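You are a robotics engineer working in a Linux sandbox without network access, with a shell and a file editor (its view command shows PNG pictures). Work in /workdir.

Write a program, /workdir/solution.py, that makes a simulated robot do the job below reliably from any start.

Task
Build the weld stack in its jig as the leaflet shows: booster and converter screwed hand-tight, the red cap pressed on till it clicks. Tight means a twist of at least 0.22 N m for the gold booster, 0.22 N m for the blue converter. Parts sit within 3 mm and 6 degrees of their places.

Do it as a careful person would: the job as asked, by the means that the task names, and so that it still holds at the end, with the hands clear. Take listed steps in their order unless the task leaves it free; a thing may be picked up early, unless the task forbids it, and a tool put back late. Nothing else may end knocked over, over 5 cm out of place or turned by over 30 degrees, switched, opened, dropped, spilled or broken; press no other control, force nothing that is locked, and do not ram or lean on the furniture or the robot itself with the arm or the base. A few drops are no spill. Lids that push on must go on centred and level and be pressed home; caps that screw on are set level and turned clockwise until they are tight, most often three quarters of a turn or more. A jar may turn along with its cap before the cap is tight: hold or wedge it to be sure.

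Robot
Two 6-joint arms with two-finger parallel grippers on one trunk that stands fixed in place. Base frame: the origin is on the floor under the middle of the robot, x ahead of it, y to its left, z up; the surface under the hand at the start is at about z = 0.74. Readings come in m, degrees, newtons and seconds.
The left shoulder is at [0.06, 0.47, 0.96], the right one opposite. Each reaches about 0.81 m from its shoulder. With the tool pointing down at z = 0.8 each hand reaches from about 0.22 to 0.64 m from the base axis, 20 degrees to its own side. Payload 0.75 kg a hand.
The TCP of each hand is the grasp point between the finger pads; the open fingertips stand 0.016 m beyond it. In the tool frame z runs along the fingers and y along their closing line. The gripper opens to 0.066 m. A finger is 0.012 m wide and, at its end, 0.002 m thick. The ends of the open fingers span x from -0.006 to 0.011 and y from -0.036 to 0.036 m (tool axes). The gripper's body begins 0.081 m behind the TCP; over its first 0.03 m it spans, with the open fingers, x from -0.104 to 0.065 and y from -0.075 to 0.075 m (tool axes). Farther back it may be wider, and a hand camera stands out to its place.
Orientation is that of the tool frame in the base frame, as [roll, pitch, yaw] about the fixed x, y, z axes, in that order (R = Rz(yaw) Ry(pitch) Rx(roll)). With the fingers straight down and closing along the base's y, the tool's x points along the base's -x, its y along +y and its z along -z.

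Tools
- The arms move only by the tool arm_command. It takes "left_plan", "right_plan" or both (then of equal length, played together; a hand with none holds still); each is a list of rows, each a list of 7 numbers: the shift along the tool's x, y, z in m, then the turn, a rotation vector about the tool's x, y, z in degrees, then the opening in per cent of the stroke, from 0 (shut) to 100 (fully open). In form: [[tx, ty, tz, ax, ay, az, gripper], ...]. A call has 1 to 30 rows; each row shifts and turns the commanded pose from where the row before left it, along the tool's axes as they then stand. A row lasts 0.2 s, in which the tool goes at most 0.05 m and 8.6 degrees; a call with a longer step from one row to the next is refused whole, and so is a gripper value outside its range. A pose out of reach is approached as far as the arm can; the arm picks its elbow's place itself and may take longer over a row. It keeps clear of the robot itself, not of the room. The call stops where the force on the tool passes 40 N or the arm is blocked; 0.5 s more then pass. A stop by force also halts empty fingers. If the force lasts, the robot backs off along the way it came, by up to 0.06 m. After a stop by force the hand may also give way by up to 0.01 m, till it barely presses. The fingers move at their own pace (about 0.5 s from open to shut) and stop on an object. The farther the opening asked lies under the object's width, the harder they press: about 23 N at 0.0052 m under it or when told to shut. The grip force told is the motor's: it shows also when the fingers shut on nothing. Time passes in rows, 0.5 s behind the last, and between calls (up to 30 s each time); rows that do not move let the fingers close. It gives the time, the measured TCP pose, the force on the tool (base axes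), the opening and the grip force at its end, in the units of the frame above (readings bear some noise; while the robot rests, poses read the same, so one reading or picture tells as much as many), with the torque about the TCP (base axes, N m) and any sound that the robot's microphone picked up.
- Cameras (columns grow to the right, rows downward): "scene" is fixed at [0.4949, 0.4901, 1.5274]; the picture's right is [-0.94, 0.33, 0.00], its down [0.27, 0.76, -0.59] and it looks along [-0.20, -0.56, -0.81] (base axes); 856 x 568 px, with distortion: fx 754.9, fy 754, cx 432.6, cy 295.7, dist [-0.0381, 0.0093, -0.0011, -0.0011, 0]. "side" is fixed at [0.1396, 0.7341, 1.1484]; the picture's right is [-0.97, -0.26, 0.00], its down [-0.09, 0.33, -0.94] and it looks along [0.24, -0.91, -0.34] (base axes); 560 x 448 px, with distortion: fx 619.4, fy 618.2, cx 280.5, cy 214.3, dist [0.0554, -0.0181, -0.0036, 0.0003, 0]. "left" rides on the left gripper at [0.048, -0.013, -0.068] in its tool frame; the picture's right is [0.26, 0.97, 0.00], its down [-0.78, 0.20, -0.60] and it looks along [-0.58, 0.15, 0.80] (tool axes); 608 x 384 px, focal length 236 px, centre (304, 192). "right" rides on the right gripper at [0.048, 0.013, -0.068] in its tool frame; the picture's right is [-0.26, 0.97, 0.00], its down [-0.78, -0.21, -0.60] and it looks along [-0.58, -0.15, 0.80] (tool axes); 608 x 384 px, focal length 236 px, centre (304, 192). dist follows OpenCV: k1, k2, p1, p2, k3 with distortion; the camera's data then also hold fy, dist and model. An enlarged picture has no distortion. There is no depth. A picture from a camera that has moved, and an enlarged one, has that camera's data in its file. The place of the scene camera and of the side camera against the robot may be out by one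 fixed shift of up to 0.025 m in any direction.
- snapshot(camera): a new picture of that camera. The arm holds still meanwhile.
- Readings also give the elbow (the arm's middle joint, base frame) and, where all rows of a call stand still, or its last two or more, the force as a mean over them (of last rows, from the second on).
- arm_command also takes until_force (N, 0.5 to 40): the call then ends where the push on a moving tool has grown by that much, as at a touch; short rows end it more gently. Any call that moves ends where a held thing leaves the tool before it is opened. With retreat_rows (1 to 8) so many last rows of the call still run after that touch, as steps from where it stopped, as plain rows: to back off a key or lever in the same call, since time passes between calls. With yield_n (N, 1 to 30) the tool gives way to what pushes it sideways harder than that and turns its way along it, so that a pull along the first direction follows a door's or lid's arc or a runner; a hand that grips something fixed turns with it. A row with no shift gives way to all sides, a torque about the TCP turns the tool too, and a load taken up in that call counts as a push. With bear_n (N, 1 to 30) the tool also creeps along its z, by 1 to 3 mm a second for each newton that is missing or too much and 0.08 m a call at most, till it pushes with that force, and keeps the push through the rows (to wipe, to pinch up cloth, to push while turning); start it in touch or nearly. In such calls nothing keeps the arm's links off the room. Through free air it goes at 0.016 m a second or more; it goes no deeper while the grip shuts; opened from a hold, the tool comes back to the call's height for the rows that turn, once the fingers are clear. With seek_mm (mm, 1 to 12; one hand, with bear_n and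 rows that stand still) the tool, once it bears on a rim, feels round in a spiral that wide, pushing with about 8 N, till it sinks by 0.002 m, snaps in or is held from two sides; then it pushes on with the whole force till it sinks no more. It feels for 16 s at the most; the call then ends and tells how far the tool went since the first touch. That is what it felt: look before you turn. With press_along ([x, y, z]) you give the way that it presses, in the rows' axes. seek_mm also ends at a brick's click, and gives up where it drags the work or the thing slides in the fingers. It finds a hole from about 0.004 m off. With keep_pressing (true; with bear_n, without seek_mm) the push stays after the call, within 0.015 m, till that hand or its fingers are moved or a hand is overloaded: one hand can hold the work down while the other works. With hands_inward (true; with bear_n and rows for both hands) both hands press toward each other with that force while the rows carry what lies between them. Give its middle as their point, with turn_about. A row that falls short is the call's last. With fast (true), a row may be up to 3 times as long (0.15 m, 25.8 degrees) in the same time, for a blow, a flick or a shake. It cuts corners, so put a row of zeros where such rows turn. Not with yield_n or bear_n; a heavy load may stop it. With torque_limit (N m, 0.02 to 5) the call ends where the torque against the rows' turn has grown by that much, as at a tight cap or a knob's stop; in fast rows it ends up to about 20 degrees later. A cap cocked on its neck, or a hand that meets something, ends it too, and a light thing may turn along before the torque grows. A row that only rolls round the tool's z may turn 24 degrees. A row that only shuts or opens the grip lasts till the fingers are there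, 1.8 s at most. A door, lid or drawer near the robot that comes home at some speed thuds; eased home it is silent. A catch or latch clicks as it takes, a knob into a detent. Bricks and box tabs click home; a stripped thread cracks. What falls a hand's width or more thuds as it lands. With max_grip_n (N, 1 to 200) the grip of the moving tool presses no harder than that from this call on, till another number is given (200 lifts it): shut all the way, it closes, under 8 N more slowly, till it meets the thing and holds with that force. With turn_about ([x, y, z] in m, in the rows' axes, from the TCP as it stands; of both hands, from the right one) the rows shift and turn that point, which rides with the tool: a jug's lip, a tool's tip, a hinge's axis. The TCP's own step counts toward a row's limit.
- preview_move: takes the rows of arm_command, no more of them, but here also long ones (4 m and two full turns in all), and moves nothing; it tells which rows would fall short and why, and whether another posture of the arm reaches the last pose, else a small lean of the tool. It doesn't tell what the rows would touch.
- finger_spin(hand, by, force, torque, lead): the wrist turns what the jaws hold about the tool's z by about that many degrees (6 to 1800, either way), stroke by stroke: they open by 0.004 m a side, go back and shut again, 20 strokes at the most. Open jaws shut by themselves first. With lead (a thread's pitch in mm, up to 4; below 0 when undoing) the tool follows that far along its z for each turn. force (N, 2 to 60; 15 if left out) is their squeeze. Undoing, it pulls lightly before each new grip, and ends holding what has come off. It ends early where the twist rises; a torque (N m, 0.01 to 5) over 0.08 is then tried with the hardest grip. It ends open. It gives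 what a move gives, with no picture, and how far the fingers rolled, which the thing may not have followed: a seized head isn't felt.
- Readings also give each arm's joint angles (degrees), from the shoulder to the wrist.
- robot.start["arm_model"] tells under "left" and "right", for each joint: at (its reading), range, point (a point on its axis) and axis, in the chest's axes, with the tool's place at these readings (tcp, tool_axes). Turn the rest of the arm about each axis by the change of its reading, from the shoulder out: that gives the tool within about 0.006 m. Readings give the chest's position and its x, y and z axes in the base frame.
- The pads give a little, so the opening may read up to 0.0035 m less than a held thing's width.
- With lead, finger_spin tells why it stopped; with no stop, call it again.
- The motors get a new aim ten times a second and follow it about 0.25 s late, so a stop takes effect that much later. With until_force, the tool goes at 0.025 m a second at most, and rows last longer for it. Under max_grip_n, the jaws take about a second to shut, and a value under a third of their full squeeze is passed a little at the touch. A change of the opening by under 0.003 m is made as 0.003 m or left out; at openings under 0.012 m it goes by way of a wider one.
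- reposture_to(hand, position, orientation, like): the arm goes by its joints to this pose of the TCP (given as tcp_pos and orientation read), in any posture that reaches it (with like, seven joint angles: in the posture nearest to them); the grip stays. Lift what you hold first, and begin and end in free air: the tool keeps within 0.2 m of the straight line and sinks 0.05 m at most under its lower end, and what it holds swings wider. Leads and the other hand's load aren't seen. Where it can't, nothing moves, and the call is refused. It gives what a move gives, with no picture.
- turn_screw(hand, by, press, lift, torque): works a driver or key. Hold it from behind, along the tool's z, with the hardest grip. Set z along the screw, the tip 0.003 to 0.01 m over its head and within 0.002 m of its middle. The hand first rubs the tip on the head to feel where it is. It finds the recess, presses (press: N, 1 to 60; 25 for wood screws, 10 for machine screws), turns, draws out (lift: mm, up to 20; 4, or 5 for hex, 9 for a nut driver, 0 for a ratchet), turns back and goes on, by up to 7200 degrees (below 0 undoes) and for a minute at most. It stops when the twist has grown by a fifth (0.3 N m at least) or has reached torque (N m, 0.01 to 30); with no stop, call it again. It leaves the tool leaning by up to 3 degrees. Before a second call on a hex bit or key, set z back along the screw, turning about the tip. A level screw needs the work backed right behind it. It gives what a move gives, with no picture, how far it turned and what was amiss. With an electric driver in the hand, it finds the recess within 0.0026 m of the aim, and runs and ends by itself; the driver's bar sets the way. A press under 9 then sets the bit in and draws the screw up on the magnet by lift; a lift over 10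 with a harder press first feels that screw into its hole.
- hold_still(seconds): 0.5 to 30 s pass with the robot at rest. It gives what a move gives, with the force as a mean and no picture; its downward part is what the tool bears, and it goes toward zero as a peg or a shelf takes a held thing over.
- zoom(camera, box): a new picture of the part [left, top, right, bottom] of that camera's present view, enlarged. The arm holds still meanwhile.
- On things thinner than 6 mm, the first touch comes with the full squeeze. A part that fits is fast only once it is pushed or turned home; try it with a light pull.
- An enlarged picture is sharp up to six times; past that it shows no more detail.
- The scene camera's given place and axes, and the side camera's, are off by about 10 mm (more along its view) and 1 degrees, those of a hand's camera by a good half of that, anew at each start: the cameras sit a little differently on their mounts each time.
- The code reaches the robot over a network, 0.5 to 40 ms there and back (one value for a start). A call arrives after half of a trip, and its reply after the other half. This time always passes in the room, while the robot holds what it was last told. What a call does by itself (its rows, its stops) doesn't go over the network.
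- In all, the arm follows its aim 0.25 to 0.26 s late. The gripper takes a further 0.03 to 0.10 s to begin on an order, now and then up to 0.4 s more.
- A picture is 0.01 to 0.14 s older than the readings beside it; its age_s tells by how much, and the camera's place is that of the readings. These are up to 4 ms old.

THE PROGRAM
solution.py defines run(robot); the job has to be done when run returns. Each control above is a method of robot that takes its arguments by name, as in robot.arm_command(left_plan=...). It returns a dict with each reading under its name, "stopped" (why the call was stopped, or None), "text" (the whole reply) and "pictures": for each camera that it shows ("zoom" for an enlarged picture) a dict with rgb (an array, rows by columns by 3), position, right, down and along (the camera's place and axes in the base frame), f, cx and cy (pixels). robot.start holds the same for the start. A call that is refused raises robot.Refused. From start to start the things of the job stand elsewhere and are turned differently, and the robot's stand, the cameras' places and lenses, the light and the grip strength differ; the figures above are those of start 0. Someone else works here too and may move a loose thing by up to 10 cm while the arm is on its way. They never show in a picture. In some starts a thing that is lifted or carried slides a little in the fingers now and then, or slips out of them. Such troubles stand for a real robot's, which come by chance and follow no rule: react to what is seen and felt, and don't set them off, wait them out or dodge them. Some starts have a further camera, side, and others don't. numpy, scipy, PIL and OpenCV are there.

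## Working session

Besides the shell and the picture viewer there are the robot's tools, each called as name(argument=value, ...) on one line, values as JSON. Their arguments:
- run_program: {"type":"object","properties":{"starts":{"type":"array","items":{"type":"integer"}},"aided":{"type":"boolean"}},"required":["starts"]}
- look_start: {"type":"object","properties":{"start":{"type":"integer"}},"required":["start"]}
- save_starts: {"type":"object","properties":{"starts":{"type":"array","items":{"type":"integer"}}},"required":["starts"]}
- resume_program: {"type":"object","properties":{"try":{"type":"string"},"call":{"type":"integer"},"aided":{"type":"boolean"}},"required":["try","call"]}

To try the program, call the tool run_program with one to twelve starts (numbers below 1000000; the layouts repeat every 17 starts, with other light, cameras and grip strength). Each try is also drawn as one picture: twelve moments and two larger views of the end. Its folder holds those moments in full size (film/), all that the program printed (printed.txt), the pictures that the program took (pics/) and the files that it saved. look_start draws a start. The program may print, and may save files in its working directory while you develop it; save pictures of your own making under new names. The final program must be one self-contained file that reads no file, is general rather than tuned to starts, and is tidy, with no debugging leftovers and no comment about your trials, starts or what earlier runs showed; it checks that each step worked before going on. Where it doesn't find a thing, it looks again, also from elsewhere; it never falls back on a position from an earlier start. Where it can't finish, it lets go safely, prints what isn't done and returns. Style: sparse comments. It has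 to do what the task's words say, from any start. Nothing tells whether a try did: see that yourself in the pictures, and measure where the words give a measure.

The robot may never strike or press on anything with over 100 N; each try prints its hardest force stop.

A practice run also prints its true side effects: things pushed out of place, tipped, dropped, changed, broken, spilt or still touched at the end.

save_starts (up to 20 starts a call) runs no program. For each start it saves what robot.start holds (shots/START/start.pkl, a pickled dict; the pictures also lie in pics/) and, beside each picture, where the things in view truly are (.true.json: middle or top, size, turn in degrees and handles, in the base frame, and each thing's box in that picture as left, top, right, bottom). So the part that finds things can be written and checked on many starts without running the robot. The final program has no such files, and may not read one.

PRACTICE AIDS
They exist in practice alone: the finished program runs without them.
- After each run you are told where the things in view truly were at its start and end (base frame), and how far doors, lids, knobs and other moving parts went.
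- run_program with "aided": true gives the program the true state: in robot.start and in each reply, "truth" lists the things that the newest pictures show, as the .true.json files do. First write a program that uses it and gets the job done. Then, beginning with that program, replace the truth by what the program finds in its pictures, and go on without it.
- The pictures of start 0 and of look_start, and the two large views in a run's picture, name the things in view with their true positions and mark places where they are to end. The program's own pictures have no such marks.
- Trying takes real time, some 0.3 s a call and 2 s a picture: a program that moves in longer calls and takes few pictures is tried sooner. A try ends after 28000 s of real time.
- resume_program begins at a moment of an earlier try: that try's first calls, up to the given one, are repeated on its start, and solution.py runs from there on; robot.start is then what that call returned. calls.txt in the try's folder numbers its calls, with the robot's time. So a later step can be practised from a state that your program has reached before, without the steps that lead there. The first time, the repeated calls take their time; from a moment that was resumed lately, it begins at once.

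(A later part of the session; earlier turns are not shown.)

```bash
cd /workdir && cat src/c_arm.py
```

```text
# ---------------------------------------------------------------- one arm

UPPER_ARM, FOREARM, WRIST_TO_TCP = np.hypot(0.3, 0.05955), 0.3, 0.1997
ELBOW_BEND = np.arctan2(0.05955, 0.3)
LOWEST = np.array([-170, -95, 26, -165, -100, -168]) * DEG
HIGHEST = np.array([170, 66, 160, 165, 120, 168]) * DEG
STROKE = 66 * MM
FINGER = Hull((16, -1.7, 8.7, 0, 1.7), (-15, -12.5, 14.5, 2.9, 15.2), (-32, -17, 19, 4.5, 22),
              (-52, -22, 24, 6, 26), (-76, -13, 15, 6, 28))
RAIL = Hull((-75, -25, 28, -75, 75), (-101, -25, 28, -75, 75))
HOUSING = Hull((-90, -108, -55, -24, 24), (-140, -108, -25, -24, 24))
CAMERA = Hull((-60, 40, 67, -13, 13), (-92, 28, 67, -13, 13))
WRIST = Hull((-101, -26, 26, -30, 30), (-225, -26, 26, -30, 30))


def fingertips(opening):
    """The finger edges that the hand's own camera sees."""
    edges = np.array([[(8.7, 0.05, 16.1), (-1.65, -0.05, 15.8)], [(-1.65, -0.05, 15.8), (-12.5, 2.9, -15)],
                      [(8.1, 1.6, 16.3), (14.5, 15.2, -15)]]) + (0, opening / MM / 2, 0)
    return Thing("fingertips", [Wire(edges * (1, side, 1)) for side in (1, -1)])


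class Arm:
    """Joint angles q are as read. The calibration holds joint offsets, camera seat and base shift."""

    def __init__(self, robot, name):
        self.robot, self.name = robot, name
        self.side = 1 if name == "right" else -1
        self.shoulder = np.array([0.06, -0.47 * self.side, 0.96])
        self.calibration = np.zeros(15)
        self.aim, self.grip, self.droop = None, 100, np.zeros(6)
        self.read(robot.start)
        picture = robot.start["pictures"][name]
        self.mount = inv(self.reading) @ camera_pose(picture)
        self.lens = picture["f"], np.array([picture["cx"], picture["cy"]]), np.array(picture["rgb"].shape[1::-1])

    def chain(self, q):
        """The tool's pose, the joints' axes and a point on each."""
        q = q * (self.side, 1, 1, self.side, 1, self.side)
        waist = rot_z(q[0])
        elbow = self.shoulder + (waist @ rot_y(q[1] + ELBOW_BEND))[:, 2] * UPPER_ARM
        forearm = waist @ rot_y(q[1] + q[2]) @ rot_z(q[3])
        wrist = elbow + forearm[:, 2] * FOREARM
        hand = forearm @ rot_y(q[4]) @ rot_z(q[5])
        axes = np.array([UP * self.side, waist[:, 1], waist[:, 1], forearm[:, 2] * self.side, forearm[:, 1],
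                         hand[:, 2] * self.side])
        points = np.array([self.shoulder, self.shoulder, elbow, wrist, wrist, wrist])
        return pose(hand, wrist + hand[:, 2] * WRIST_TO_TCP), axes, points

    def jacobian(self, q):
        T, axes, points = self.chain(q)
        return np.vstack([np.cross(axes, T[:3, 3] - points).T, axes.T])

    def tool(self, q=None):
        q = self.q if q is None else q
        return moved(self.chain(q + self.calibration[:6])[0], self.calibration[12:])

    def seat(self):
        return self.mount @ expm(self.calibration[6:12])

    def camera(self, q=None):
        return self.tool(q) @ self.seat()

    def pieces(self, opening=None):
        half = (self.opening if opening is None else opening) / 2
        fingers = [(FINGER, pose(np.diag([1, side, 1]), (0, side * half, 0))) for side in (1, -1)]
        camera = CAMERA, pose(p=(0, 13 * MM * self.side, 0))
        return fingers + [camera] + [(hull, np.eye(4)) for hull in (RAIL, HOUSING, WRIST)]

    def joints(self, T, near=None):
        """The readings at which the tool truly stands at T, or None."""
        wrist = T[:3, 3] - T[:3, 2] * WRIST_TO_TCP - self.calibration[12:] - self.shoulder
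        cos = (wrist @ wrist - UPPER_ARM ** 2 - FOREARM ** 2) / (2 * UPPER_ARM * FOREARM)
        if abs(cos) > 1:
            return None
        bend, waist = np.arccos(cos), heading(wrist)
        lift = angle(UP, wrist) - np.arctan2(FOREARM * np.sin(bend), UPPER_ARM + FOREARM * cos)
        M = (rot_z(waist) @ rot_y(lift + bend)).T @ T[:3, :3]
        options = [np.array([waist * self.side, lift - ELBOW_BEND, bend + ELBOW_BEND,
                             self.side * np.arctan2(k * M[1, 2], k * M[0, 2]), k * angle(UP, M[:, 2]),
                             self.side * np.arctan2(k * M[2, 1], -k * M[2, 0])]) - self.calibration[:6]
                   for k in (1, -1)]
        if near is None:
            options = [q for q in options if (q > LOWEST).all() and (q < HIGHEST).all()]
            return min(options, key=lambda q: abs(q[3]) + 0.3 * abs(q[5]), default=None)
        q = min(options, key=lambda q: norm(q - near))
        return q if (q > LOWEST - 4 * DEG).all() and (q < HIGHEST + 4 * DEG).all() and norm(q - near) < 2 else None

    def read(self, reply):
        def get(key):
            return np.array(reply[f"{self.name}_{key}"], float)

        self.reading = pose(Rotation.from_euler("xyz", get("orientation"), degrees=True).as_matrix(), get("tcp_pos"))
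        self.opening, self.force, self.torque = float(get("opening")), get("force"), get("wrist_torque")
        q = get("joint angles")[[0, 1, 3, 4, 5, 6]] * DEG
        T = self.chain(q)[0]
        error = np.concatenate([self.reading[:3, 3] - T[:3, 3], logm(self.reading @ inv(T))[3:]])
        weight = np.repeat([10.0, 1.0], 3)
        J = self.jacobian(q) * weight[:, None]
        self.q = q + np.linalg.solve(J.T @ J + np.eye(6), J.T @ (error * weight))
        return reply

    def slack(self, q):
        """The command's lead over a resting joint: its middle from gravity, its half width from friction."""
        T, _, points = self.chain(q)
        elbow, hand = (norm((p - self.shoulder)[:2]) for p in (points[2], points[3] + T[:3, 2] * 0.03))
        lever = 0.4 * elbow + 0.6 * hand
        sag = np.array([0, -3.8 * lever, -1.25 * (hand - elbow), 0, 0, 0])
        return sag * DEG + self.droop, np.array([0.14, 0.65 + 1.35 * lever, 0.42, 0.22, 0.26, 0.2]) * DEG

    def lead(self, q, start=None, state=None):
        """The command that takes each joint through its dead band to q, and where in the band it ends."""
        sag, band = self.slack(q)
        if start is None:
            start, state = self.q, self.state()
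        way = np.clip((q - start) / (0.1 * DEG), -1, 1)
        state = np.where(state * np.sign(way) > 1, state, state + abs(way) * (np.sign(way) - state))
        return q + sag + band * state, state

    def state(self):
        if self.aim is None:
            return np.zeros(6)
        sag, band = self.slack(self.q)
        return np.clip((self.aim_joints() - self.q - sag) / band, -1.3, 1.3)

    def aim_joints(self):
        q = self.q
        for _ in range(4):
            T = self.chain(q)[0]
            error = np.concatenate([self.aim[:3, 3] - T[:3, 3], logm(self.aim @ inv(T))[3:]])
            J = self.jacobian(q)
            q = q + np.linalg.solve(J.T @ J + 1e-5 * np.eye(6), J.T @ error)
        return q

    def command(self, q):
        """Sets the command anew, moving by the joints."""
        T = self.chain(q)[0]
        self.aim = None
        try:
            reply = self.read(self.robot.reposture_to(
                hand=self.name, position=T[:3, 3].tolist(), like=np.insert(q / DEG, 2, 0).tolist(),
                orientation=Rotation.from_matrix(T[:3, :3]).as_euler("xyz", degrees=True).tolist()))
        except self.robot.Refused as refusal:
            raise Trouble(f"the {self.name} arm can't move there: {refusal}")
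        if reply["stopped"]:
            raise Trouble(f"the {self.name} arm was stopped: {reply['stopped']}")
        self.aim = T

    def jump(self, q):
        start, (command, state) = self.q, self.lead(q)
        self.command(command)
        far = abs(q - start) > 3 * DEG
        self.droop -= np.where(far, self.q - q, 0) * (0, 0.7, 0.3, 0, 0.2, 0)

    def play(self, aims, **options):
        """Runs the command through these poses, a row each. Returns the last reply."""
        if self.aim is None:
            self.command(self.lead(self.q)[0])
        rows = []
        for aim in aims:
            step = logm(inv(self.aim) @ aim)
            for left in range(1 + int(max(norm(step[:3]) / 0.04, norm(step[3:]) / (8 * DEG))), 0, -1):
                step = logm(inv(self.aim) @ aim) / left
                row = np.concatenate([step[:3].round(4), (step[3:] / DEG).round(2)])
                self.aim = self.aim @ expm(np.concatenate([row[:3], row[3:] * DEG]))
                rows.append([*row.tolist(), float(self.grip)])
        for k in range(0, len(rows), 30):
            reply = self.read(self.robot.arm_command(**{f"{self.name}_plan": rows[k:k + 30]}, **options))
            if reply["stopped"]:
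                note("stopped", reply["stopped"])  # dev
                self.aim = None
                break
        return reply

    def follow(self, poses, **options):
        """Takes the tool through these true poses, making up for sag and friction."""
        aims, q, state = [], self.q, self.state()
        for T in poses:
            start, q = q, self.joints(T, q)
            if q is None:
                raise Trouble(f"out of the {self.name} arm's reach")
            command, state = self.lead(q, start, state)
            aims.append(self.chain(command)[0])
        return self.play(aims, **options)

    def shift(self, by, step=8 * MM):
        start, count = self.tool(), 1 + int(norm(by) / step)
        self.follow([moved(start, by * (k + 1) / count) for k in range(count)])

    def nudge(self, by):
        """Shifts the command without turning it, which is the arm's finest kind of move."""
        if self.aim is None:
            self.command(self.lead(self.q)[0])
        by = self.jacobian(self.q)[:3] @ np.linalg.lstsq(
            self.jacobian(self.q + self.calibration[:6]), np.append(by, (0, 0, 0)), rcond=1e-3)[0]
        return self.play([moved(self.aim, by)])

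    def reach(self, T):
        for _ in range(3):
            self.follow([T])
            miss = logm(inv(T) @ self.tool())
            if norm(miss[:3]) < 2 * MM and norm(miss[3:]) < 0.5 * DEG:
                break

    def glide(self, point, goal, way, tolerance=0.5 * MM, give=8 * MM):
        """Brings a point of the tool to the goal along way, steering at every step.

        Returns how far short it was stopped.
        """
        def left():
            off = goal - apply(self.tool(), point)
            return off @ way, off - way * (off @ way)

        along, aside = left()
        self.follow([moved(self.tool(), way * np.clip(along / 4, 0.5 * MM, 6 * MM) + aside)])
        lag, stuck = 0, 0
        for _ in range(50):
            along, aside = left()
            note("  glide %.1f" % (along / MM), (aside / MM).round(1), "lag %.1f" % (lag / MM), self.state().round(1), self.force)  # dev
            if (along < 0.4 * MM and norm(aside) < tolerance) or lag > give:
                break
            on_line = norm(aside) < tolerance + 0.25 * max(along - 2 * MM, 0)
            stuck = 0 if on_line else stuck + 1
            step = min(along, np.clip(along / 3, 1.2 * MM, 8 * MM)) if on_line else min(along, 0.3 * MM)
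            steer = aside * min(0.7 + 0.3 * stuck, 1.6)
            self.nudge(way * step + steer)
            lag = max(lag + step - (along - left()[0]), 0)
        return max(along, 0)

    def relax(self):
        """Puts the command in the middle of the dead bands, where the arm doesn't creep."""
        self.play([self.chain(self.q + self.slack(self.q)[0])[0]])

    def set_opening(self, width):
        self.grip = np.clip(width / STROKE * 100, 0, 100)
        if self.aim is None:
            self.command(self.lead(self.q)[0])
        for _ in range(4):
            before = self.opening
            self.play([self.aim] * 2)
            if abs(self.opening - width) < 1.5 * MM or (abs(self.opening - before) < 0.3 * MM and _):
                break


def camera_pose(picture):
    axes = np.array([picture["right"], picture["down"], picture["along"]]).T
    return pose(Rotation.from_matrix(axes).as_matrix(), picture["position"])
```

```bash
cd /workdir && cat src/d_cell.py
```

```text
# ---------------------------------------------------------------- the work place

PLATFORM_FRONT, PLATFORM_TOP = 0.195, 0.838
LEAFLET_LEAN = 30 * DEG
CELL = 3 * MM
GRID = np.stack(np.meshgrid(np.arange(0.15, 0.8, CELL), np.arange(-0.62, 0.62, CELL), indexing="ij"), -1)
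FIXED = spread(0.01, 0.01)
ON_TABLE = (25, 25, 0.2), (0.2, 0.2, 25)


def disc_mean(image, outer, inner=0):
    n = int(outer / CELL) + 1
    radius = np.hypot(*np.ogrid[-n:n + 1, -n:n + 1]) * CELL
    kernel = ((radius <= outer) & (radius >= inner)).astype(np.float32)
    return cv2.filter2D(image.astype(np.float32), -1, kernel / kernel.sum())


class Cell:
    """Both arms, the cameras and what is known of the things."""

    def __init__(self, robot):
        self.robot = robot
        self.arms = [Arm(robot, "right"), Arm(robot, "left")]
        (self.jig, self.horn, self.booster, self.converter, self.ring, self.cap, self.washers, self.holder,
         self.leaflet) = make_things()
        self.things = [self.jig, self.holder, self.horn, self.booster, self.converter, self.ring, self.cap,
                       *self.washers]
        self.built = []
        self.floor = TABLE + 0.09
        self.scene = camera_pose(robot.start["pictures"]["scene"])
        self.sightings, self.overview = [], []

    def other(self, arm):
        return self.arms[arm is self.arms[0]]

    def nearest(self, point):
        return sorted(self.arms, key=lambda arm: norm((point - arm.shoulder)[:2]))

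    def known(self, *without):
        return [thing for thing in self.things if thing.pose is not None and thing not in without]

    def held(self, arm):
        return [thing for thing in self.things if thing.hand == arm.name]

    # ------------------------------------------------------------ keeping clear

    def body(self, arm, q, opening=None):
        """Points on the hand and the forearm, and the room that each needs."""
        points = np.vstack([apply(T, hull.points) for hull, T in arm.pieces(opening)])
        room = np.clip((10 * MM - points[:, 2]) * 0.08, 0, 8 * MM)
        _, _, (*_, elbow, wrist, _, _) = arm.chain(q)
        return (np.vstack([apply(arm.tool(q), points), np.linspace(elbow, wrist, 6)]),
                np.append(room, np.full(6, 45 * MM)))

    def clearance(self, arm, q, opening=None, ignore=(), load=(), alone=False):
        """The gap between this arm, with the load's points (tool frame), and everything else."""
        points, room = self.body(arm, q, opening)
        if len(load):
            points, room = np.vstack([points, apply(arm.tool(q), load)]), np.append(room, np.zeros(len(load)))
        gaps = [points[:, 2] - self.floor,
                np.maximum(points[:, 0] - PLATFORM_FRONT, points[:, 2] - PLATFORM_TOP) - 5 * MM]
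        if self.leaflet.pose is not None:
            gaps.append(self.leaflet.distance(points) - 5 * MM)
        gap = (np.min(gaps, 0) - room).min()
        for thing in self.known(*ignore):
            if not thing.hand:
                near = norm(points - thing.middle(), axis=1) - thing.size - room < gap
                if near.any():
                    gap = min(gap, (thing.distance(points[near]) - room[near]).min())
        if not alone:
            others, their_room = self.body(self.other(arm), self.other(arm).q)
            apart = norm(points[::3, None] - others[::3], axis=2) - room[::3, None] - their_room[::3]
            gap = min(gap, apart.min() - 20 * MM)
        return gap

    def load(self, arm):
        return np.vstack([apply(thing.pose, thing.skin()) for thing in self.held(arm)] + [np.zeros((0, 3))])

    def travel(self, arm, goal):
        """Moves by the joints, over whatever is in the way."""
        load = self.load(arm)

        def gap(q):
            return self.clearance(arm, q, load=load)

        def free(a, b):
            length = abs((b - a) * (0.7, 0.7, 0.5, 0.2, 0.25, 0.1)).sum()
            ends = gap(a) - 3 * MM, gap(b) - 3 * MM
            for t in np.linspace(0, 1, 3 + int(length / 0.03))[1:-1]:
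                if gap(a + t * (b - a)) < min(22 * MM, ends[0] + 0.1 * t * length, ends[1] + 0.1 * (1 - t) * length):
                    return False
            return True

        raised = np.array([0, -DEG, 0, 0, 0, 0])
        lifts = itertools.product((0, 7, 16, 30), repeat=2)
        for first, last in sorted(lifts, key=sum):
            route = [arm.q] + [q + raised * lift for q, lift in ((arm.q, first), (goal, last)) if lift] + [goal]
            if all(gap(q) > 15 * MM for q in route[1:-1]) and all(free(a, b) for a, b in zip(route, route[1:])):
                for q in route[1:]:
                    arm.jump(q)
                return
        raise Trouble(f"no free way for the {arm.name} arm")

    # ------------------------------------------------------------ looking

    def shoot(self, arm, target=None, half=None):
        """A picture of that hand's camera, enlarged to half this size around the target if one is given."""
        reply = self.robot.hold_still(seconds=0.5)
        for each in self.arms:
            each.read(reply)
        if target is None:
            picture = self.robot.snapshot(camera=arm.name)["pictures"][arm.name]
        else:
            f, centre, size = arm.lens
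            local = apply(inv(arm.camera()), target)
            span = size / size[1] * np.clip(f * half / max(local[2], 0.03), size[1] / 12, size[1] / 2)
            middle = np.clip(local[:2] / max(local[2], 0.03) * f + centre, span, size - span)
            box = np.concatenate([middle - span, middle + span]).round().astype(int)
            picture = self.robot.zoom(camera=arm.name, box=box.tolist())["pictures"]["zoom"]
        return View(picture, arm.camera(), spread(0.7, 0.15), self.arms, arm)

    def vantage(self, arm, target, distance, swing, tilt, roll=0):
        """Joints for a look at the target, as near as can be to this distance and these angles (degrees)."""
        sight = arm.seat() @ pose(p=unit(np.array([0, -0.5, 1])))
        changes = itertools.product((0, 8, -8, 16, -16, 26), (0, 12, -12, 25, -25), (0, 0.04, 0.08, 0.13))
        for lean, turn, back in sorted(changes, key=lambda c: abs(c[0]) + 0.6 * abs(c[1]) + 200 * c[2]):
            azimuth = heading(target - arm.shoulder) + (swing + turn) * DEG * arm.side
            R = leaning(azimuth, (tilt + lean) * DEG) @ rot_z(roll * DEG * arm.side)
            eye = arm.seat()[:3, 3]
            q = arm.joints(pose(R, target - R @ (eye + (sight[:3, 3] - eye) * (distance + back))))
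            if q is not None and self.clearance(arm, q) > 20 * MM:
                return q
        raise Trouble(f"the {arm.name} hand can't get a view")

    def look(self, arm, target, half, *where):
        self.travel(arm, self.vantage(arm, target, *where))
        return self.shoot(arm, target, half)

    def park(self, arm, aside=0.0, ahead=0.0):
        """High up on its own side, looking over the table."""
        T = pose(leaning(arm.side * 6 * DEG, 21 * DEG), (0.17 + ahead, -arm.side * (0.21 + aside), 1.18))
        if norm(arm.tool()[:3, 3] - T[:3, 3]) > 0.03:
            self.travel(arm, arm.joints(T))

    # ------------------------------------------------------------ calibration

    def calibrate(self):
        for arm in self.arms:
            arm.set_opening(STROKE)
            self.park(arm)
        for arm in self.arms:
            self.sight_fingers(arm)
        self.find_jig()
        for arm in self.arms:
            seen = 0
            for where in ((0.28, 15, 30), (0.24, -45, 25), (0.22, 0, 15, 60), (0.22, 50, 22), (0.25, 10, 55),
                          (0.22, -10, 15, -60), (0.3, 25, 40, -30), (0.26, -25, 45, 30)):
                view = self.look(arm, self.jig.middle(), 0.085 if seen > 1 else 0.11, *where)
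                view.doubt = spread(12, 3)
                offsets = itertools.product((0, -4, 4, -8, 8), (0, -14, 14)) if seen < 3 else [(0, 0)]
                guesses = [(self.jig.at(self.jig.pose @ pose(rot_z(yaw * DEG), UP * z * MM)), FIXED) for yaw, z in offsets]
                seen += self.sight_jig(arm, locate(view, guesses, 100))
            self.park(arm)
            if seen < 5:
                raise Trouble(f"the {arm.name} camera doesn't see the jig well enough")

    def sight_fingers(self, arm):
        view = self.shoot(arm, apply(arm.tool(), UP * 8 * MM), 36 * MM)
        view.doubt = spread(7, 0.7)
        tips = fingertips(arm.opening).at(arm.tool())
        fits = []
        for depth, aside in itertools.product((0, -7, 7), (0, -6, 6)):
            start = copy.copy(view)
            start.camera = view.camera @ pose(p=np.array([aside, 0, depth]) * MM)
            fits.append(locate(start, [(tips, FIXED)], 80, tries=1))
        fit = max(fits, key=Fit.quality)
        show("fingers", fit)  # dev
        if fit.quality() < 0.5:
            raise Trouble(f"the {arm.name} camera doesn't show its fingers")
        self.add_sighting(arm, fit, None)

    def sight_jig(self, arm, fit):
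        show("jig", fit)  # dev
        if fit.quality() < 0.55:
            return False
        self.add_sighting(arm, fit, arm.q)
        return True

    def add_sighting(self, arm, fit, q):
        """Notes where the camera was against the jig (or the fingers, without q) and calibrates anew."""
        view, thing = fit.views[0], fit.things[0]
        noise = fit.covariance(view) * 3 + (spread(0.05, 0.05) if q is None else spread(0.25, 0.08))
        self.sightings.append((arm, q, inv(fit.seen(view, thing)), np.linalg.cholesky(np.linalg.inv(noise)).T))
        jig = self.jig.pose if self.jig.pose is not None else np.eye(4)
        sd = np.concatenate([np.array([1, 0.5, 0.5, 3, 2, 3]) * DEG, np.full(3, 6 * MM), np.full(3, 0.6 * DEG),
                             np.full(3, 5 * MM)])

        def errors(x):
            self.arms[0].calibration, self.arms[1].calibration = x[:15] * sd, x[15:30] * sd
            frame = pose(rot_z(x[32] * DEG) @ jig[:3, :3], jig[:3, 3] + (x[30] * MM, x[31] * MM, 0))
            if self.jig.pose is not None:
                self.jig.pose = frame
            misses = [weight @ logm(inv(seen) @ (arm.seat() if q is None else inv(frame) @ arm.camera(q)))
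                      for arm, q, seen, weight in self.sightings]
            return np.concatenate([x[:30], x[30:] / 100] + [m / (1 + m @ m / 30) ** 0.25 for m in misses])

        start = np.concatenate([arm.calibration / sd for arm in self.arms] + [np.zeros(3)])
        errors(least_squares(errors, start, method="lm", max_nfev=250).x)

    def find_jig(self):
        for (aside, ahead), arm in itertools.product(((0, 0), (-0.05, 0.12), (0.15, 0.08)), self.arms):
            self.park(arm, aside, ahead)
            for point in self.peaks(self.heat(self.jig, [self.shoot(arm)]))[:2]:
                view = self.look(arm, point + UP * 0.01, 0.14, 0.36, 0, 28)
                view.doubt = spread(10, 3)
                fit = locate(view, self.guesses(self.jig, point), 100, tries=4)
                show("find jig", fit)  # dev
                if fit.quality() > 0.55:
                    self.jig.pose = fit.pose(fit.things[0])
                    self.jig.pose = pose(rot_z(heading(self.jig.pose[:3, 0])), (*self.jig.pose[:2, 3], TABLE))
                    view.camera = self.jig.pose @ inv(fit.seen(view, fit.things[0]))
                    self.sight_jig(arm, Fit([view], {self.jig: FIXED}).solve())
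                    return
        raise Trouble("the jig isn't to be seen")

    # ------------------------------------------------------------ finding things

    def survey(self, aside=0.0, ahead=0.0):
        """New pictures of the whole table."""
        for arm in self.arms:
            self.park(arm, aside, ahead)
        self.overview = [self.shoot(arm) for arm in self.arms]
        picture = self.robot.snapshot(camera="scene")["pictures"]["scene"]
        view = View(picture, self.scene, spread(18, 1), self.arms)
        fit = locate(view, [(self.jig, FIXED)], 60, self.known(self.jig))
        show("scene", fit)  # dev
        if fit.quality() > 0.5:
            view.camera = fit.camera(view)
            self.overview.append(view)

    def uncovered(self, view, things):
        """The pixels that neither these things nor the hands cover."""
        clouds = [apply(T, hull.points) for hull, T in view.hands]
        clouds += [apply(inv(view.camera) @ view.place(thing), thing.skin()) for thing in things]
        free = np.zeros(view.size[::-1], np.uint8)
        free[2:-2, 2:-2] = 1
        for cloud in clouds:
            uv = view.pixel(cloud[cloud[:, 2] > 4 * MM])
            if len(uv) > 2:
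                outline = cv2.convexHull(np.clip(uv, -5000, 5000).astype(np.int32))
                cv2.fillConvexPoly(free, outline, 0)
                cv2.polylines(free, [outline], True, 0, 3)
        return free > 0

    def heat(self, thing, views):
        """For each place on the table, how much the colours there look like that thing."""
        cover = [t for t in (self.jig, self.leaflet, *self.built) if t.pose is not None]
        if thing.colour == "copper":
            cover.append(self.holder)
        radius = 0.8 * thing.radius + 2 * MM
        rim = 1.25 * thing.size + 6 * MM
        z = TABLE + (thing.height - 3 * MM if thing.colour == "grey" else min(thing.height / 2, 22 * MM))
        total, weight = 0, 0
        for view in views:
            uv = view.project(np.dstack([GRID, np.full(GRID.shape[:2], z)]))
            free = view.lookup(self.uncovered(view, cover), uv)
            colour, mat = (view.lookup(view.mask(name), uv) & free for name in (thing.colour, "mat"))
            around = disc_mean(free, rim + 12 * MM, rim) + 0.05
            score = disc_mean(colour, radius) - 0.7 * disc_mean(colour, rim + 12 * MM, rim) / around
            total += np.maximum(score, 0) * np.clip(2.5 * disc_mean(mat, rim + 12 * MM, rim) / around, 0, 1)
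            weight += disc_mean(free, radius)
        return total / np.maximum(weight, 1)

    @staticmethod
    def peaks(heat):
        heat, points = heat.astype(np.float32), []
        while len(points) < 3 and heat.max() > 0.1:
            i, j = np.unravel_index(heat.argmax(), heat.shape)
            points.append(np.append(GRID[i, j], TABLE))
            cv2.circle(heat, (int(j), int(i)), int(0.04 / CELL), 0, -1)
        return points

    @staticmethod
    def guesses(thing, point):
        """The ways that the thing may rest with its middle over the point."""
        guesses = []
        for rest in thing.rests:
            round_one = abs(rest[2, 2]) > 0.99 and not thing.turn
            for yaw in range(0, 1 if round_one else thing.turn if rest[2, 2] > 0.99 else 360, 12):
                T = pose(rot_z(yaw * DEG)) @ rest
                T = moved(T, (*(point - thing.middle(T))[:2], TABLE))
                guesses.append((thing.at(T), spread(*ON_TABLE, T[:3, :3])))
        return guesses

    def coloured(self, view, thing):
        """The share of the thing's middle part in the picture that has its colour."""
        middle = thing.middle(view.place(thing))
        points = middle + 0.8 * (apply(view.place(thing), thing.skin()) - middle)
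        uv = view.project(points)
        free = view.lookup(self.uncovered(view, []), uv)
        return view.lookup(view.mask(thing.colour), uv)[free].sum() / (free.sum() + 1)

    def inspect(self, thing, point):
        """Looks closely for the thing near that point; notes its pose if it is there."""
        target = point + UP * min(thing.height / 2, 0.03)
        for arm, swing in zip(self.nearest(point), (0, 10)):
            try:
                view = self.look(arm, target, thing.size + 0.035, 0.24, swing, 22)
            except Trouble:
                continue
            fit = locate(view, self.guesses(thing, point), 25 * MM * view.scale(target), self.known(thing), tries=5)
            found = thing.at(fit.pose(fit.things[0]))
            show(f"inspect {thing.name} colour {self.coloured(view, found):.2f}", fit)  # dev
            if fit.quality() > 0.45 and self.coloured(view, found) > 0.25:
                thing.pose = found.pose
                return True
            self.park(arm)
        return False

    def find(self, thing):
        thing.pose = thing.hand = None
        for where in (None, (0, 0), (-0.05, 0.12), (0.15, 0.08), (0.05, -0.07)):
            if where:
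                self.survey(*where)
            if any(self.inspect(thing, point) for point in self.peaks(self.heat(thing, self.overview))):
                return
        raise Trouble(f"the {thing.name} isn't to be seen")

    def find_leaflet(self):
        """Fits the leaflet's foot: paper just behind it, and mat before and beside it."""
        across = np.linspace(-0.2, 0.2, 11)
        slope = np.tan(LEAFLET_LEAN)
        paper = np.array([(z * slope, y, z) for z in (0.008, 0.02) for y in across]
                         + [(z * slope, y, z) for z in (0.05, 0.1, 0.15) for y in (-0.203, 0.203)])
        bare = np.array([(x, y, 0) for x in (-0.006, -0.02) for y in across]
                        + [(z * slope, y, z) for z in (0.02, 0.05, 0.1, 0.15) for y in (-0.22, 0.22)])
        free = [self.uncovered(view, []) for view in self.overview]
        best = np.array([0.65, 0, 0])
        for span in ((0.16, 0.3, 0.15), (0.02, 0.04, 0.06), (0.006, 0.012, 0.02)):
            tries = best + np.array(list(itertools.product(*(np.linspace(-s, s, n) for s, n in zip(span, (25, 21, 7))))))
            turns = Rotation.from_euler("z", tries[:, 2]).as_matrix()
            score = 0
            for points, sign in ((paper, 1), (bare, -1)):
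                world = np.einsum("nij,kj->nki", turns, points) + (tries * (1, 1, 0) + UP * TABLE)[:, None]
                for view, usable in zip(self.overview, free):
                    vote = (view.mask("paper") * 1.0 - view.mask("mat")) * usable
                    score += sign * view.lookup(vote, view.project(world)).sum(1)
            best = tries[score.argmax()]
        note("leaflet", best, score.max())  # dev
        self.leaflet.pose = pose(rot_z(best[2]) @ rot_y(LEAFLET_LEAN), (*best[:2], TABLE)) @ pose(p=(0.1, 0, 0))

    def find_all(self):
        self.survey()
        self.find_leaflet()
        for thing in (self.holder, self.ring, self.horn, self.cap, self.booster, self.converter):
            self.find(thing)
        for washer, x in zip(self.washers, (29, -29)):
            washer.pose = self.holder.pose @ pose(p=(x * MM, 0, 15 * MM))
        self.floor = TABLE
```

```bash
cd /workdir && cat src/e_handling.py src/z_dev.py dev/t1.py dev/t2.py
```

```text
# ---------------------------------------------------------------- picking up and setting down

PAD_X = 3.5 * MM
GRIPS = {  # height of the grip on the thing, its width there, and the pad's point that meets it (mm)
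    "horn": (52, 42, 14), "booster": (48, 34, 12), "converter": (43, 42, 12), "ring": (9, 54, 13),
    "cap": (10, 18, 13), "first washer": (1, 30, 11.5), "second washer": (1, 30, 11.5)}


class Grasp:
    """The fingers come along the thing's axis from above, pitched towards the spin's direction."""

    def __init__(self, thing, spin, pitch):
        height, width, depth = np.array(GRIPS[thing.name]) * MM
        if thing.height > 0.05:
            depth -= 5 * MM * np.sin(pitch) ** 2
        if thing.turn and abs(np.sin(spin)) > 0.7:
            width = 56 * MM
        self.spin, self.pitch, self.width = spin, pitch, width
        self.opening = min(width + 16 * MM, STROKE)
        self.point = np.array([PAD_X, 0, depth])
        R = leaning(spin, pitch)
        self.tool = pose(R, UP * height - R @ self.point)


class Handling(Cell):

    def effort(self, arm, T, opening, ignore, load=()):
        """A cost for working with the tool at T, and the joints; infinite where it can't be done."""
        q = arm.joints(T)
        if q is None or abs(q[4]) < 14 * DEG:
            return np.inf, None
        gap = self.clearance(arm, q, opening, ignore, load, alone=True)
        if gap < 0:
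            return np.inf, None
        limits = np.minimum(q - LOWEST, HIGHEST - q) / DEG
        cost = (3 * max(1 - gap / (12 * MM), 0) ** 2 + 2 * (np.maximum(1 - limits / 28, 0) ** 2).sum()
                + 2 * max(1 - abs(q[4]) / (35 * DEG), 0) ** 2 + 0.3 * q[3] ** 2 + 0.05 * q[5] ** 2)
        return cost, q

    def pick_effort(self, arm, thing, grasp):
        T = thing.pose @ grasp.tool
        if T[2, 2] > -0.45:
            return np.inf
        ignore = [thing] + [self.holder] * (thing in self.washers)
        cost, q = self.effort(arm, T, grasp.opening, ignore)
        for shift in (-T[:3, 2] * 0.025, -T[:3, 2] * 0.055, UP * 0.04):
            if cost < np.inf:
                cost += 0.2 * self.effort(arm, moved(T, shift), grasp.opening, ignore)[0]
        return cost

    def pick(self, arm, thing, grasp):
        """Takes the thing and lifts it a little."""
        def back(distance):
            return thing.pose @ grasp.tool @ pose(p=-UP * distance)

        arm.set_opening(STROKE)
        self.travel(arm, arm.joints(back(0.055)))
        view = self.shoot(arm, thing.middle(), thing.size + 0.02)
        view.doubt = spread(1.2, 0.1)
        doubt = spread((6, 6, 0.3), (0.3, 0.3, 8 if thing.turn or thing.pose[2, 2] < 0.9 else 0.1), thing.pose[:3, :3])
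        fit = locate(view, [(thing, doubt)], 12 * MM * view.scale(thing.middle()), self.known(thing))
        show(f"before {thing.name}", fit)  # dev
        if fit.quality() < 0.45:
            raise Trouble(f"the {thing.name} isn't where it was")
        note("moved by", (thing.middle(view.camera @ fit.seen(view, thing)) - thing.middle()) / MM)  # dev
        thing.pose = view.camera @ fit.seen(view, thing)
        arm.grip = grasp.opening / STROKE * 100
        arm.reach(back(0.032))
        short = arm.glide(grasp.point, apply(back(0), grasp.point), back(0)[:3, 2], 0.7 * MM)
        note("short", short, "miss", logm(inv(back(0)) @ arm.tool()) / np.repeat([MM, DEG], 3))  # dev
        arm.set_opening(0)
        note("opening", arm.opening, "for", grasp.width)  # dev
        thing.pose, thing.hand = inv(arm.tool()) @ thing.pose, arm.name
        arm.shift(UP * 0.04, 4 * MM)

    def feel_hold(self, arm, thing):
        """Measures where the thing sits between the fingers."""
        view = self.shoot(arm, apply(arm.tool(), thing.middle()), thing.size + 0.008)
        view.doubt = spread(0.2, 0.1)
        fit = locate(view, [(thing, spread((3, 0.7, 3), (2, 7, 2), thing.pose[:3, :3]))],
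                     6 * MM * view.scale(apply(arm.tool(), thing.middle())))
        show(f"held {thing.name}", fit)  # dev
        note("in hand moved", logm(fit.pose(thing) @ inv(thing.pose)) / np.repeat([MM, DEG], 3))  # dev
        thing.pose = fit.pose(thing)


# ---------------------------------------------------------------- development only
import os, pickle, time, sys
np.set_printoptions(precision=4, suppress=True, linewidth=200)
CALLS = [0]
CLOCK = [0.0]
TRUTH = [None]


def note(*words):
    print(f"[{CALLS[0]} {CLOCK[0]:.0f}s]", *words, flush=True)


def show(label, fit):
    os.makedirs("dbg", exist_ok=True)
    for n, view in enumerate(fit.views):
        im = np.ascontiguousarray(view.rgb[:, :, ::-1])
        for (v, thing), trace in fit.traces.items():
            if v is view:
                uv = view.pixel(apply(fit.seen(view, thing), trace.points))
                for p, w in zip(uv, fit.found[v, thing]):
                    cv2.circle(im, tuple(np.round(p * 8).astype(int).tolist()), 7, (255, 0, 255) if w < .5 else (0, 255, 0), -1, cv2.LINE_AA, 3)
        text = " ".join(f"{t.name[:6]} {fit.quality(t, view):.2f}" for t in fit.things)
        cv2.putText(im, label + " | " + text, (4, im.shape[0] - 8), 0, .5, (0, 255, 255), 1, cv2.LINE_AA)
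        cv2.imwrite(f"dbg/{CALLS[0]:04d}_{n}_{label.split()[0]}.png", im)
    note(label, "|", " ; ".join(" ".join(f"{t.name} {fit.quality(t, view):.2f}" for t in fit.things) for view in fit.views))


class Counting:
    def __init__(self, robot):
        self.inner, self.start, self.Refused = robot, robot.start, robot.Refused
        TRUTH[0] = robot.start.get("truth")

    def __getattr__(self, name):
        def call(**options):
            CALLS[0] += 1
            reply = getattr(self.inner, name)(**options)
            CLOCK[0] = reply.get("time", CLOCK[0])
            TRUTH[0] = reply.get("truth", TRUTH[0])
            return reply
        return call


def checkpoint(job, label):
    robot = job.robot
    views = job.overview
    for item in [job, *job.arms]:
        item.robot = None
    state = dict(job.__dict__)
    sys.modules["weld"] = type(sys)("weld")
    for cls in (Arm, Thing, Lathe, Block, Wire, Hull, View):
        cls.__module__ = "weld"
        setattr(sys.modules["weld"], cls.__name__, cls)
    pickle.dump(state, open(f"ck_{CALLS[0]}.pkl", "wb"))
    for item in [job, *job.arms]:
        item.robot = robot
    note("CHECKPOINT", label, CALLS[0])


def restore(cls, robot, path):
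    sys.modules["weld"] = type(sys)("weld")
    for c in (Arm, Thing, Lathe, Block, Wire, Hull, View):
        setattr(sys.modules["weld"], c.__name__, c)
    job = cls.__new__(cls)
    job.__dict__.update(pickle.load(open(path, "rb")))
    for item in [job, *job.arms]:
        item.robot = robot
    CALLS[0] = int(path.split("_")[-1][:-4])
    return job
def run(robot):
    t0=time.process_time()
    job=Cell(Counting(robot))
    job.calibrate()
    for arm in job.arms: note(arm.name,(arm.calibration[:6]/DEG).round(2),(arm.calibration[6:9]/MM).round(1),(arm.calibration[9:12]/DEG).round(2),(arm.calibration[12:]/MM).round(1))
    for arm,q,seen,w in job.sightings:
        e=logm(inv(seen)@(arm.seat() if q is None else inv(job.jig.pose)@arm.camera(q))); note(arm.name,(e[:3]/MM).round(1),(e[3:]/DEG).round(2),'chi %.1f'%norm(w@e))
    note('cpu',time.process_time()-t0)
    job.find_all()
    for t in job.things: note(t.name,t.middle(),round(heading(t.pose[:3,0 if t.pose[2,2]>.9 else 2])/DEG))
    note('cpu',time.process_time()-t0)
    checkpoint(job,'found')
def best_pick(job,thing,pitches,spins,arms=None):
    c=[(job.pick_effort(arm,thing,g),arm,g) for arm in (arms or job.arms) for p in pitches for s in spins for g in [Grasp(thing,s*DEG,p*DEG)]]
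    c.sort(key=lambda c:c[0]); note('plan',thing.name,c[0][0],c[0][1].name,c[0][2].spin/DEG,c[0][2].pitch/DEG); return c[0][1:]
def run(robot):
    job=restore(Handling,Counting(robot),'/workdir/runs/015_start0/ck_109.pkl')
    job.robot.hold_still(seconds=.5)
    for arm in job.arms: job.park(arm)
    for thing,pitches,spins in((job.horn,[30],[0,180]),(job.washers[0],[30],range(0,360,10)),(job.ring,[30],range(0,360,10)),(job.cap,[30],range(0,360,10)),(job.converter,[80,90,100,-80,-90,-100],range(0,360,10)),(job.booster,[70,80,90,100,110,-80,-90,-100,-110],range(0,360,10))):
        arm,g=best_pick(job,thing,pitches,spins)
        job.pick(arm,thing,g); note('lifted',arm.state(),arm.force,arm.opening)
        job.feel_hold(arm,thing)
        T=arm.tool(); p=apply(T,g.point)
        arm.glide(g.point,p-UP*.06,-UP,1*MM,15*MM)
        arm.relax(); arm.set_opening(g.opening); thing.pose=arm.tool()@thing.pose; thing.hand=None
        arm.shift(-arm.tool()[:3,2]*.06); job.park(arm)
```

```bash
cd /workdir && cat build.py; cat src/a_geometry.py
```

```text
import sys,glob,re
main=sys.argv[1] if len(sys.argv)>1 else None
src=''.join(open(f).read() for f in sorted(glob.glob('/workdir/src/[a-m]_*.py')))
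if main=='final':
    src+=open('/workdir/src/n_run.py').read()
    src=''.join(l for l in src.splitlines(True) if not l.rstrip().endswith('# dev'))
else:
    src+=open('/workdir/src/z_dev.py').read()+'\n\n'+open(f'/workdir/dev/{main}.py').read()
open('/workdir/solution.py','w').write(src); compile(src,'solution.py','exec'); print(len(src.splitlines()),'lines')
"""Builds the weld stack in its jig: horn, washer, booster, ring, washer, converter, cap.

The arms are calibrated against the jig, which also fixes the frame used throughout.
Things are found by colour and measured by fitting their edges. One hand works while the
other one's camera watches from the side.
"""
import copy
import itertools

import cv2
import numpy as np
from scipy.linalg import block_diag
from scipy.optimize import least_squares
from scipy.spatial import ConvexHull
from scipy.spatial.transform import Rotation

MM = 0.001
DEG = np.pi / 180
TABLE = 0.74
UP = np.array([0.0, 0.0, 1.0])
norm = np.linalg.norm


class Trouble(Exception):
    """A step went wrong and may be tried again."""


# ---------------------------------------------------------------- poses

def rot_x(a):
    c, s = np.cos(a), np.sin(a)
    return np.array([[1, 0, 0], [0, c, -s], [0, s, c]])


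def rot_y(a):
    c, s = np.cos(a), np.sin(a)
    return np.array([[c, 0, s], [0, 1, 0], [-s, 0, c]])


def rot_z(a):
    c, s = np.cos(a), np.sin(a)
    return np.array([[c, -s, 0], [s, c, 0], [0, 0, 1]])


def rot(vector):
    return cv2.Rodrigues(np.array(vector, float))[0]


def pose(R=np.eye(3), p=(0, 0, 0)):
    T = np.eye(4)
    T[:3, :3], T[:3, 3] = R, p
    return T


def inv(T):
    return pose(T[:3, :3].T, -T[:3, :3].T @ T[:3, 3])


def expm(x):
    return pose(rot(x[3:]), x[:3])


def logm(T):
    return np.concatenate([T[:3, 3], Rotation.from_matrix(T[:3, :3]).as_rotvec()])


def moved(T, shift):
    return pose(T[:3, :3], T[:3, 3] + shift)


def apply(T, points):
    return points @ T[:3, :3].T + T[:3, 3]


def unit(v):
    return v / (norm(v, axis=-1, keepdims=True) + 1e-12)


def heading(v):
    return np.arctan2(v[1], v[0])


def angle(a, b):
    return np.arctan2(norm(np.cross(a, b)), a @ b)


def leaning(azimuth, tilt):
    """Tool axes with the fingers tilted from straight down towards azimuth, camera beneath."""
    return rot_z(azimuth) @ rot_y(np.pi - tilt)


def spread(mm, degrees, R=np.eye(3)):
    """Covariance of a pose with axes R, from its deviations along and about the outer axes."""
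    sd = np.concatenate([np.broadcast_to(mm, 3) * MM, np.broadcast_to(degrees, 3) * DEG])
    turn = block_diag(R, R)
    return turn.T @ np.diag(sd ** 2) @ turn


# ---------------------------------------------------------------- shapes

class Profile:
    """A solid given by a closed outline in mm that runs from the bottom outwards and up."""

    def __init__(self, outline, at=(0, 0), faint=()):
        self.outline = np.array(outline, float) * MM
        self.at = np.array([*at, 0]) * MM
        self.faint = faint
        self.sides = list(zip(self.outline, np.roll(self.outline, -1, 0)))
        half = np.broadcast_to(self.outline[:, :-1].max(0), 2)
        self.box = np.array([[*-half, self.outline[:, -1].min()], [*half, self.outline[:, -1].max()]])

    def blocks(self, start, way, length):
        start = start - self.at
        ends = (self.box[:, None] - start) / np.where(abs(way) < 1e-9, 1e-9, way)
        near = np.maximum(ends.min(0).max(1), 1.2 * MM)
        far = np.minimum(ends.max(0).min(1), length)
        hit = far > near
        steps = near[hit, None] + (far - near)[hit, None] * np.linspace(0.02, 0.99, 28) ** 1.4
        points = start[hit, None] + way[hit, None] * steps[..., None]
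        inside = np.zeros(steps.shape, bool)
        z = points[..., 2]
        for a, b in self.sides:
            if a[-1] != b[-1]:
                section = a + ((z - a[-1]) / (b[-1] - a[-1]))[..., None] * (b - a)
                inside ^= ((a[-1] > z) != (b[-1] > z)) & self.within(points, section)
        hit[hit] = inside.any(1)
        return hit


class Lathe(Profile):
    """Outline of (radius, z)."""

    @staticmethod
    def within(points, section):
        return np.hypot(points[..., 0], points[..., 1]) < section[..., 0]

    def edges(self, eye):
        eye = eye - self.at
        turn = np.arange(48) * 2 * np.pi / 48
        ring = np.stack([np.cos(turn), np.sin(turn), 0 * turn], 1)
        along = np.linspace(0.08, 0.92, 12)[:, None]
        normals = [unit(np.array([b[1] - a[1], a[0] - b[0]])) for a, b in self.sides]
        for i, ((r, z), (r2, z2)) in enumerate(self.sides):
            if r > 0 and i not in self.faint:
                points = ring * r + UP * z
                facing = [((ring * n[0] + UP * n[1]) * (eye - points)).sum(1) > 0
                          for n in (normals[i - 1], normals[i])]
                shown = facing[0] | facing[1]
                yield points[shown] + self.at, ring[shown] @ rot_z(np.pi / 2).T
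            if r == r2 and z2 - z > 3 * MM and r < norm(eye[:2]):
                for side in (1, -1):
                    out = rot_z(heading(eye) + side * np.arccos(r / norm(eye[:2])))[:, 0]
                    yield out * r + UP * (z + along * (z2 - z)) + self.at, np.tile(UP, (12, 1))


class Block(Profile):
    """Outline of (half length, half width, z)."""

    @staticmethod
    def within(points, section):
        return (abs(points[..., :2]) < section[..., :2]).all(-1)

    def edges(self, eye):
        axes = np.eye(3)

        def shown(point, *faces):
            for i, k, side in faces:
                a, b = self.sides[i]
                if (eye - point) @ (axes[k] * side * (b[2] - a[2]) + UP * (a[k] - b[k])) > 0:
                    return True
            return False

        across, along = np.linspace(-0.88, 0.88, 16)[:, None], np.linspace(0.15, 0.85, 6)[:, None]
        for i, (a, b) in enumerate(self.sides):
            if a[0] == 0:
                continue
            for k, side in itertools.product((0, 1), (1, -1)):
                middle = axes[k] * side * a[k] + UP * a[2]
                if i not in self.faint and shown(middle, (i - 1, k, side), (i, k, side)):
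                    yield middle + across * axes[1 - k] * a[1 - k], np.tile(axes[1 - k], (16, 1))
            for corner in itertools.product((1, -1), (1, -1), (1,)):
                if abs(b[2] - a[2]) > 4 * MM and shown(a * corner, (i, 0, corner[0]), (i, 1, corner[1])):
                    yield (a + along * (b - a)) * corner, np.tile(unit((b - a) * corner), (6, 1))


class Wire:
    """Straight edges between pairs of points in mm."""

    def __init__(self, pairs):
        self.pairs = np.array(pairs, float) * MM

    def edges(self, eye):
        for a, b in self.pairs:
            yield a + np.linspace(0.06, 0.94, 24)[:, None] * (b - a), np.tile(unit(b - a), (24, 1))

    def blocks(self, start, way, length):
        return np.zeros(len(start), bool)


class Hull:
    """A convex piece of the hand, from sections (z, x from, x to, y from, y to) in mm."""

    def __init__(self, *sections):
        rings = np.array([[(x0, y0, z), (x1, y0, z), (x1, y1, z), (x0, y1, z)]
                          for z, x0, x1, y0, y1 in sections], float) * MM
        self.planes = ConvexHull(rings.reshape(-1, 3)).equations
        pairs = [(ring[k - 1], ring[k]) for ring in rings[[0, -1]] for k in range(4)]
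        pairs += [pair for a, b in zip(rings, rings[1:]) for pair in zip(a, b)]
        points = [np.linspace(a, b, 2 + int(norm(b - a) / (8 * MM - 0.15 * a[2]))) for a, b in pairs]
        self.points = np.unique(np.vstack(points).round(5), axis=0)

    def blocks(self, start, way, length):
        depth = start @ self.planes[:, :3].T + self.planes[:, 3] - 0.7 * MM
        rate = way @ self.planes[:, :3].T
        cross = -depth / np.where(abs(rate) < 1e-9, 1e-9, rate)
        near = np.where(rate < 0, cross, 0).max(1)
        far = np.where(rate >= 0, cross, np.inf).min(1)
        return np.maximum(near, 0) < np.minimum(far, length)


# ---------------------------------------------------------------- the things

class Thing:
    """Its pose is in the jig-fixed base frame or, while a hand holds it, in that tool's frame."""

    def __init__(self, name, solids, bounds=(), colour=None, rests=(pose(),), turn=0):
        self.name, self.solids, self.colour, self.rests, self.turn = name, solids, colour, rests, turn
        self.bounds = np.array(bounds, float) * MM
        self.height = max((b[-1] for b in self.bounds), default=0)
        self.radius = max((np.hypot(b[0], b[1]) + b[2] for b in self.bounds), default=0)
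        self.size = np.hypot(self.radius, self.height / 2)
        self.pose, self.hand = None, None

    def at(self, T):
        other = copy.copy(self)
        other.pose = T
        return other

    def middle(self, T=None):
        return apply(self.pose if T is None else T, UP * self.height / 2)

    def skin(self):
        """Points on its bounds (half length, half width, rounding, z from, z to), in its own frame."""
        turn = np.arange(12) * np.pi / 6 + 0.01
        ring = np.stack([np.cos(turn), np.sin(turn)], 1)
        return np.array([(*xy, z) for hx, hy, r, *zs in self.bounds for z in zs
                         for xy in np.sign(ring) * (hx, hy) + ring * r])

    def distance(self, points):
        local = apply(inv(self.pose), points)[:, None]
        half, rounding, low, high = self.bounds[:, :2], *self.bounds[:, 2:].T
        off = abs(local[..., :2]) - half
        flat = norm(np.maximum(off, 0), axis=2) + np.minimum(off.max(2), 0) - rounding
        tall = np.maximum(low - local[..., 2], local[..., 2] - high)
        outside = np.hypot(np.maximum(flat, 0), np.maximum(tall, 0))
        return (outside + np.minimum(np.maximum(flat, tall), 0)).min(1)


def lying(tilt, height):
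    return pose(rot_y(tilt * DEG), UP * height * MM)


def make_things():
    jig = Thing("jig", [
        Block([(0, 0, 0.7), (68, 45, 0.7), (68, 45, 8.7), (67, 44, 9.7), (0, 0, 9.7)], faint=(2, 3)),
        Block([(28.5, 13.5, 9.7), (44.05, 28.05, 9.7), (44.05, 28.05, 29.6), (28.5, 13.5, 29.6)]),
        *[Lathe([(0, 9.7), (4.75, 10.8), (4.25, 11.8), (0, 11.7)], at, faint=(2,))
          for at in itertools.product((58, -58), (33, -33))]],
        [(68, 45, 0, 0, 12), (44, 28, 0, 10, 30)], "blue", turn=180)
    horn = Thing("horn", [
        Block([(0, 0, 0), (27.85, 12.85, 0), (27.85, 12.85, 31), (28, 21, 38.8), (28, 21, 63),
               (27, 20, 64), (0, 0, 64)], faint=(2,)),
        Lathe([(0, 64), (3.85, 64), (3.85, 75.8), (2.85, 76.8), (0, 76.8)])],
        [(28, 13, 0, 0, 35), (28, 21, 0, 35, 64), (0, 0, 4, 64, 77)], "grey", turn=180)
    booster = Thing("booster", [
        Lathe([(0, 10), (3.9, 10), (3.9, 0), (14.8, 0), (14.8, 27), (22.7, 27), (22.7, 32.7), (16.7, 32.7),
               (16.7, 62.5), (15.3, 63.9), (3.8, 63.9), (3.8, 75.6), (2.6, 76.8), (0, 76.8)], faint=(1,))],
        [(0, 0, 15, 0, 27), (0, 0, 23, 27, 33), (0, 0, 17, 33, 64), (0, 0, 4, 64, 77)], "gold",
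        (lying(101.8, 28.5), pose()))
    converter = Thing("converter", [
        Lathe([(0, 10), (3.9, 10), (3.9, 0), (14.9, 0), (14.9, 13.6), (18.9, 13.6), (20.75, 15.5),
               (20.75, 62.5), (19.25, 64), (4.75, 64), (4.75, 74.2), (0, 74.2)], faint=(1,))],
        [(0, 0, 15, 0, 14), (0, 0, 21, 14, 64), (0, 0, 5, 64, 74)], "blue", (lying(90, 20.7), pose()))
    ring = Thing("ring", [Lathe([(17.5, 0), (26.8, 0), (26.8, 13.7), (17.5, 13.7)])],
                 [(0, 0, 27, 0, 14)], "dark")
    cap = Thing("cap", [Lathe([(0, 0), (8.9, 0), (8.9, 14.4), (7.4, 15.9), (0, 15.9)])],
                [(0, 0, 9, 0, 16)], "red")
    washers = [Thing(f"{which} washer", [Lathe([(4.4, 0), (14.8, 0), (14.8, 1.8), (4.4, 1.8)])],
                     [(0, 0, 15, 0, 2)], "copper") for which in ("first", "second")]
    holder = Thing("holder", [Block([(0, 0, 0), (55, 28, 0), (55, 28, 5), (0, 0, 5)])],
                   [(55, 28, 0, 0, 5)], "pink", turn=180)
    leaflet = Thing("leaflet", [], [(100, 215, 0, 0, 330)])
    return jig, horn, booster, converter, ring, cap, washers, holder, leaflet
```

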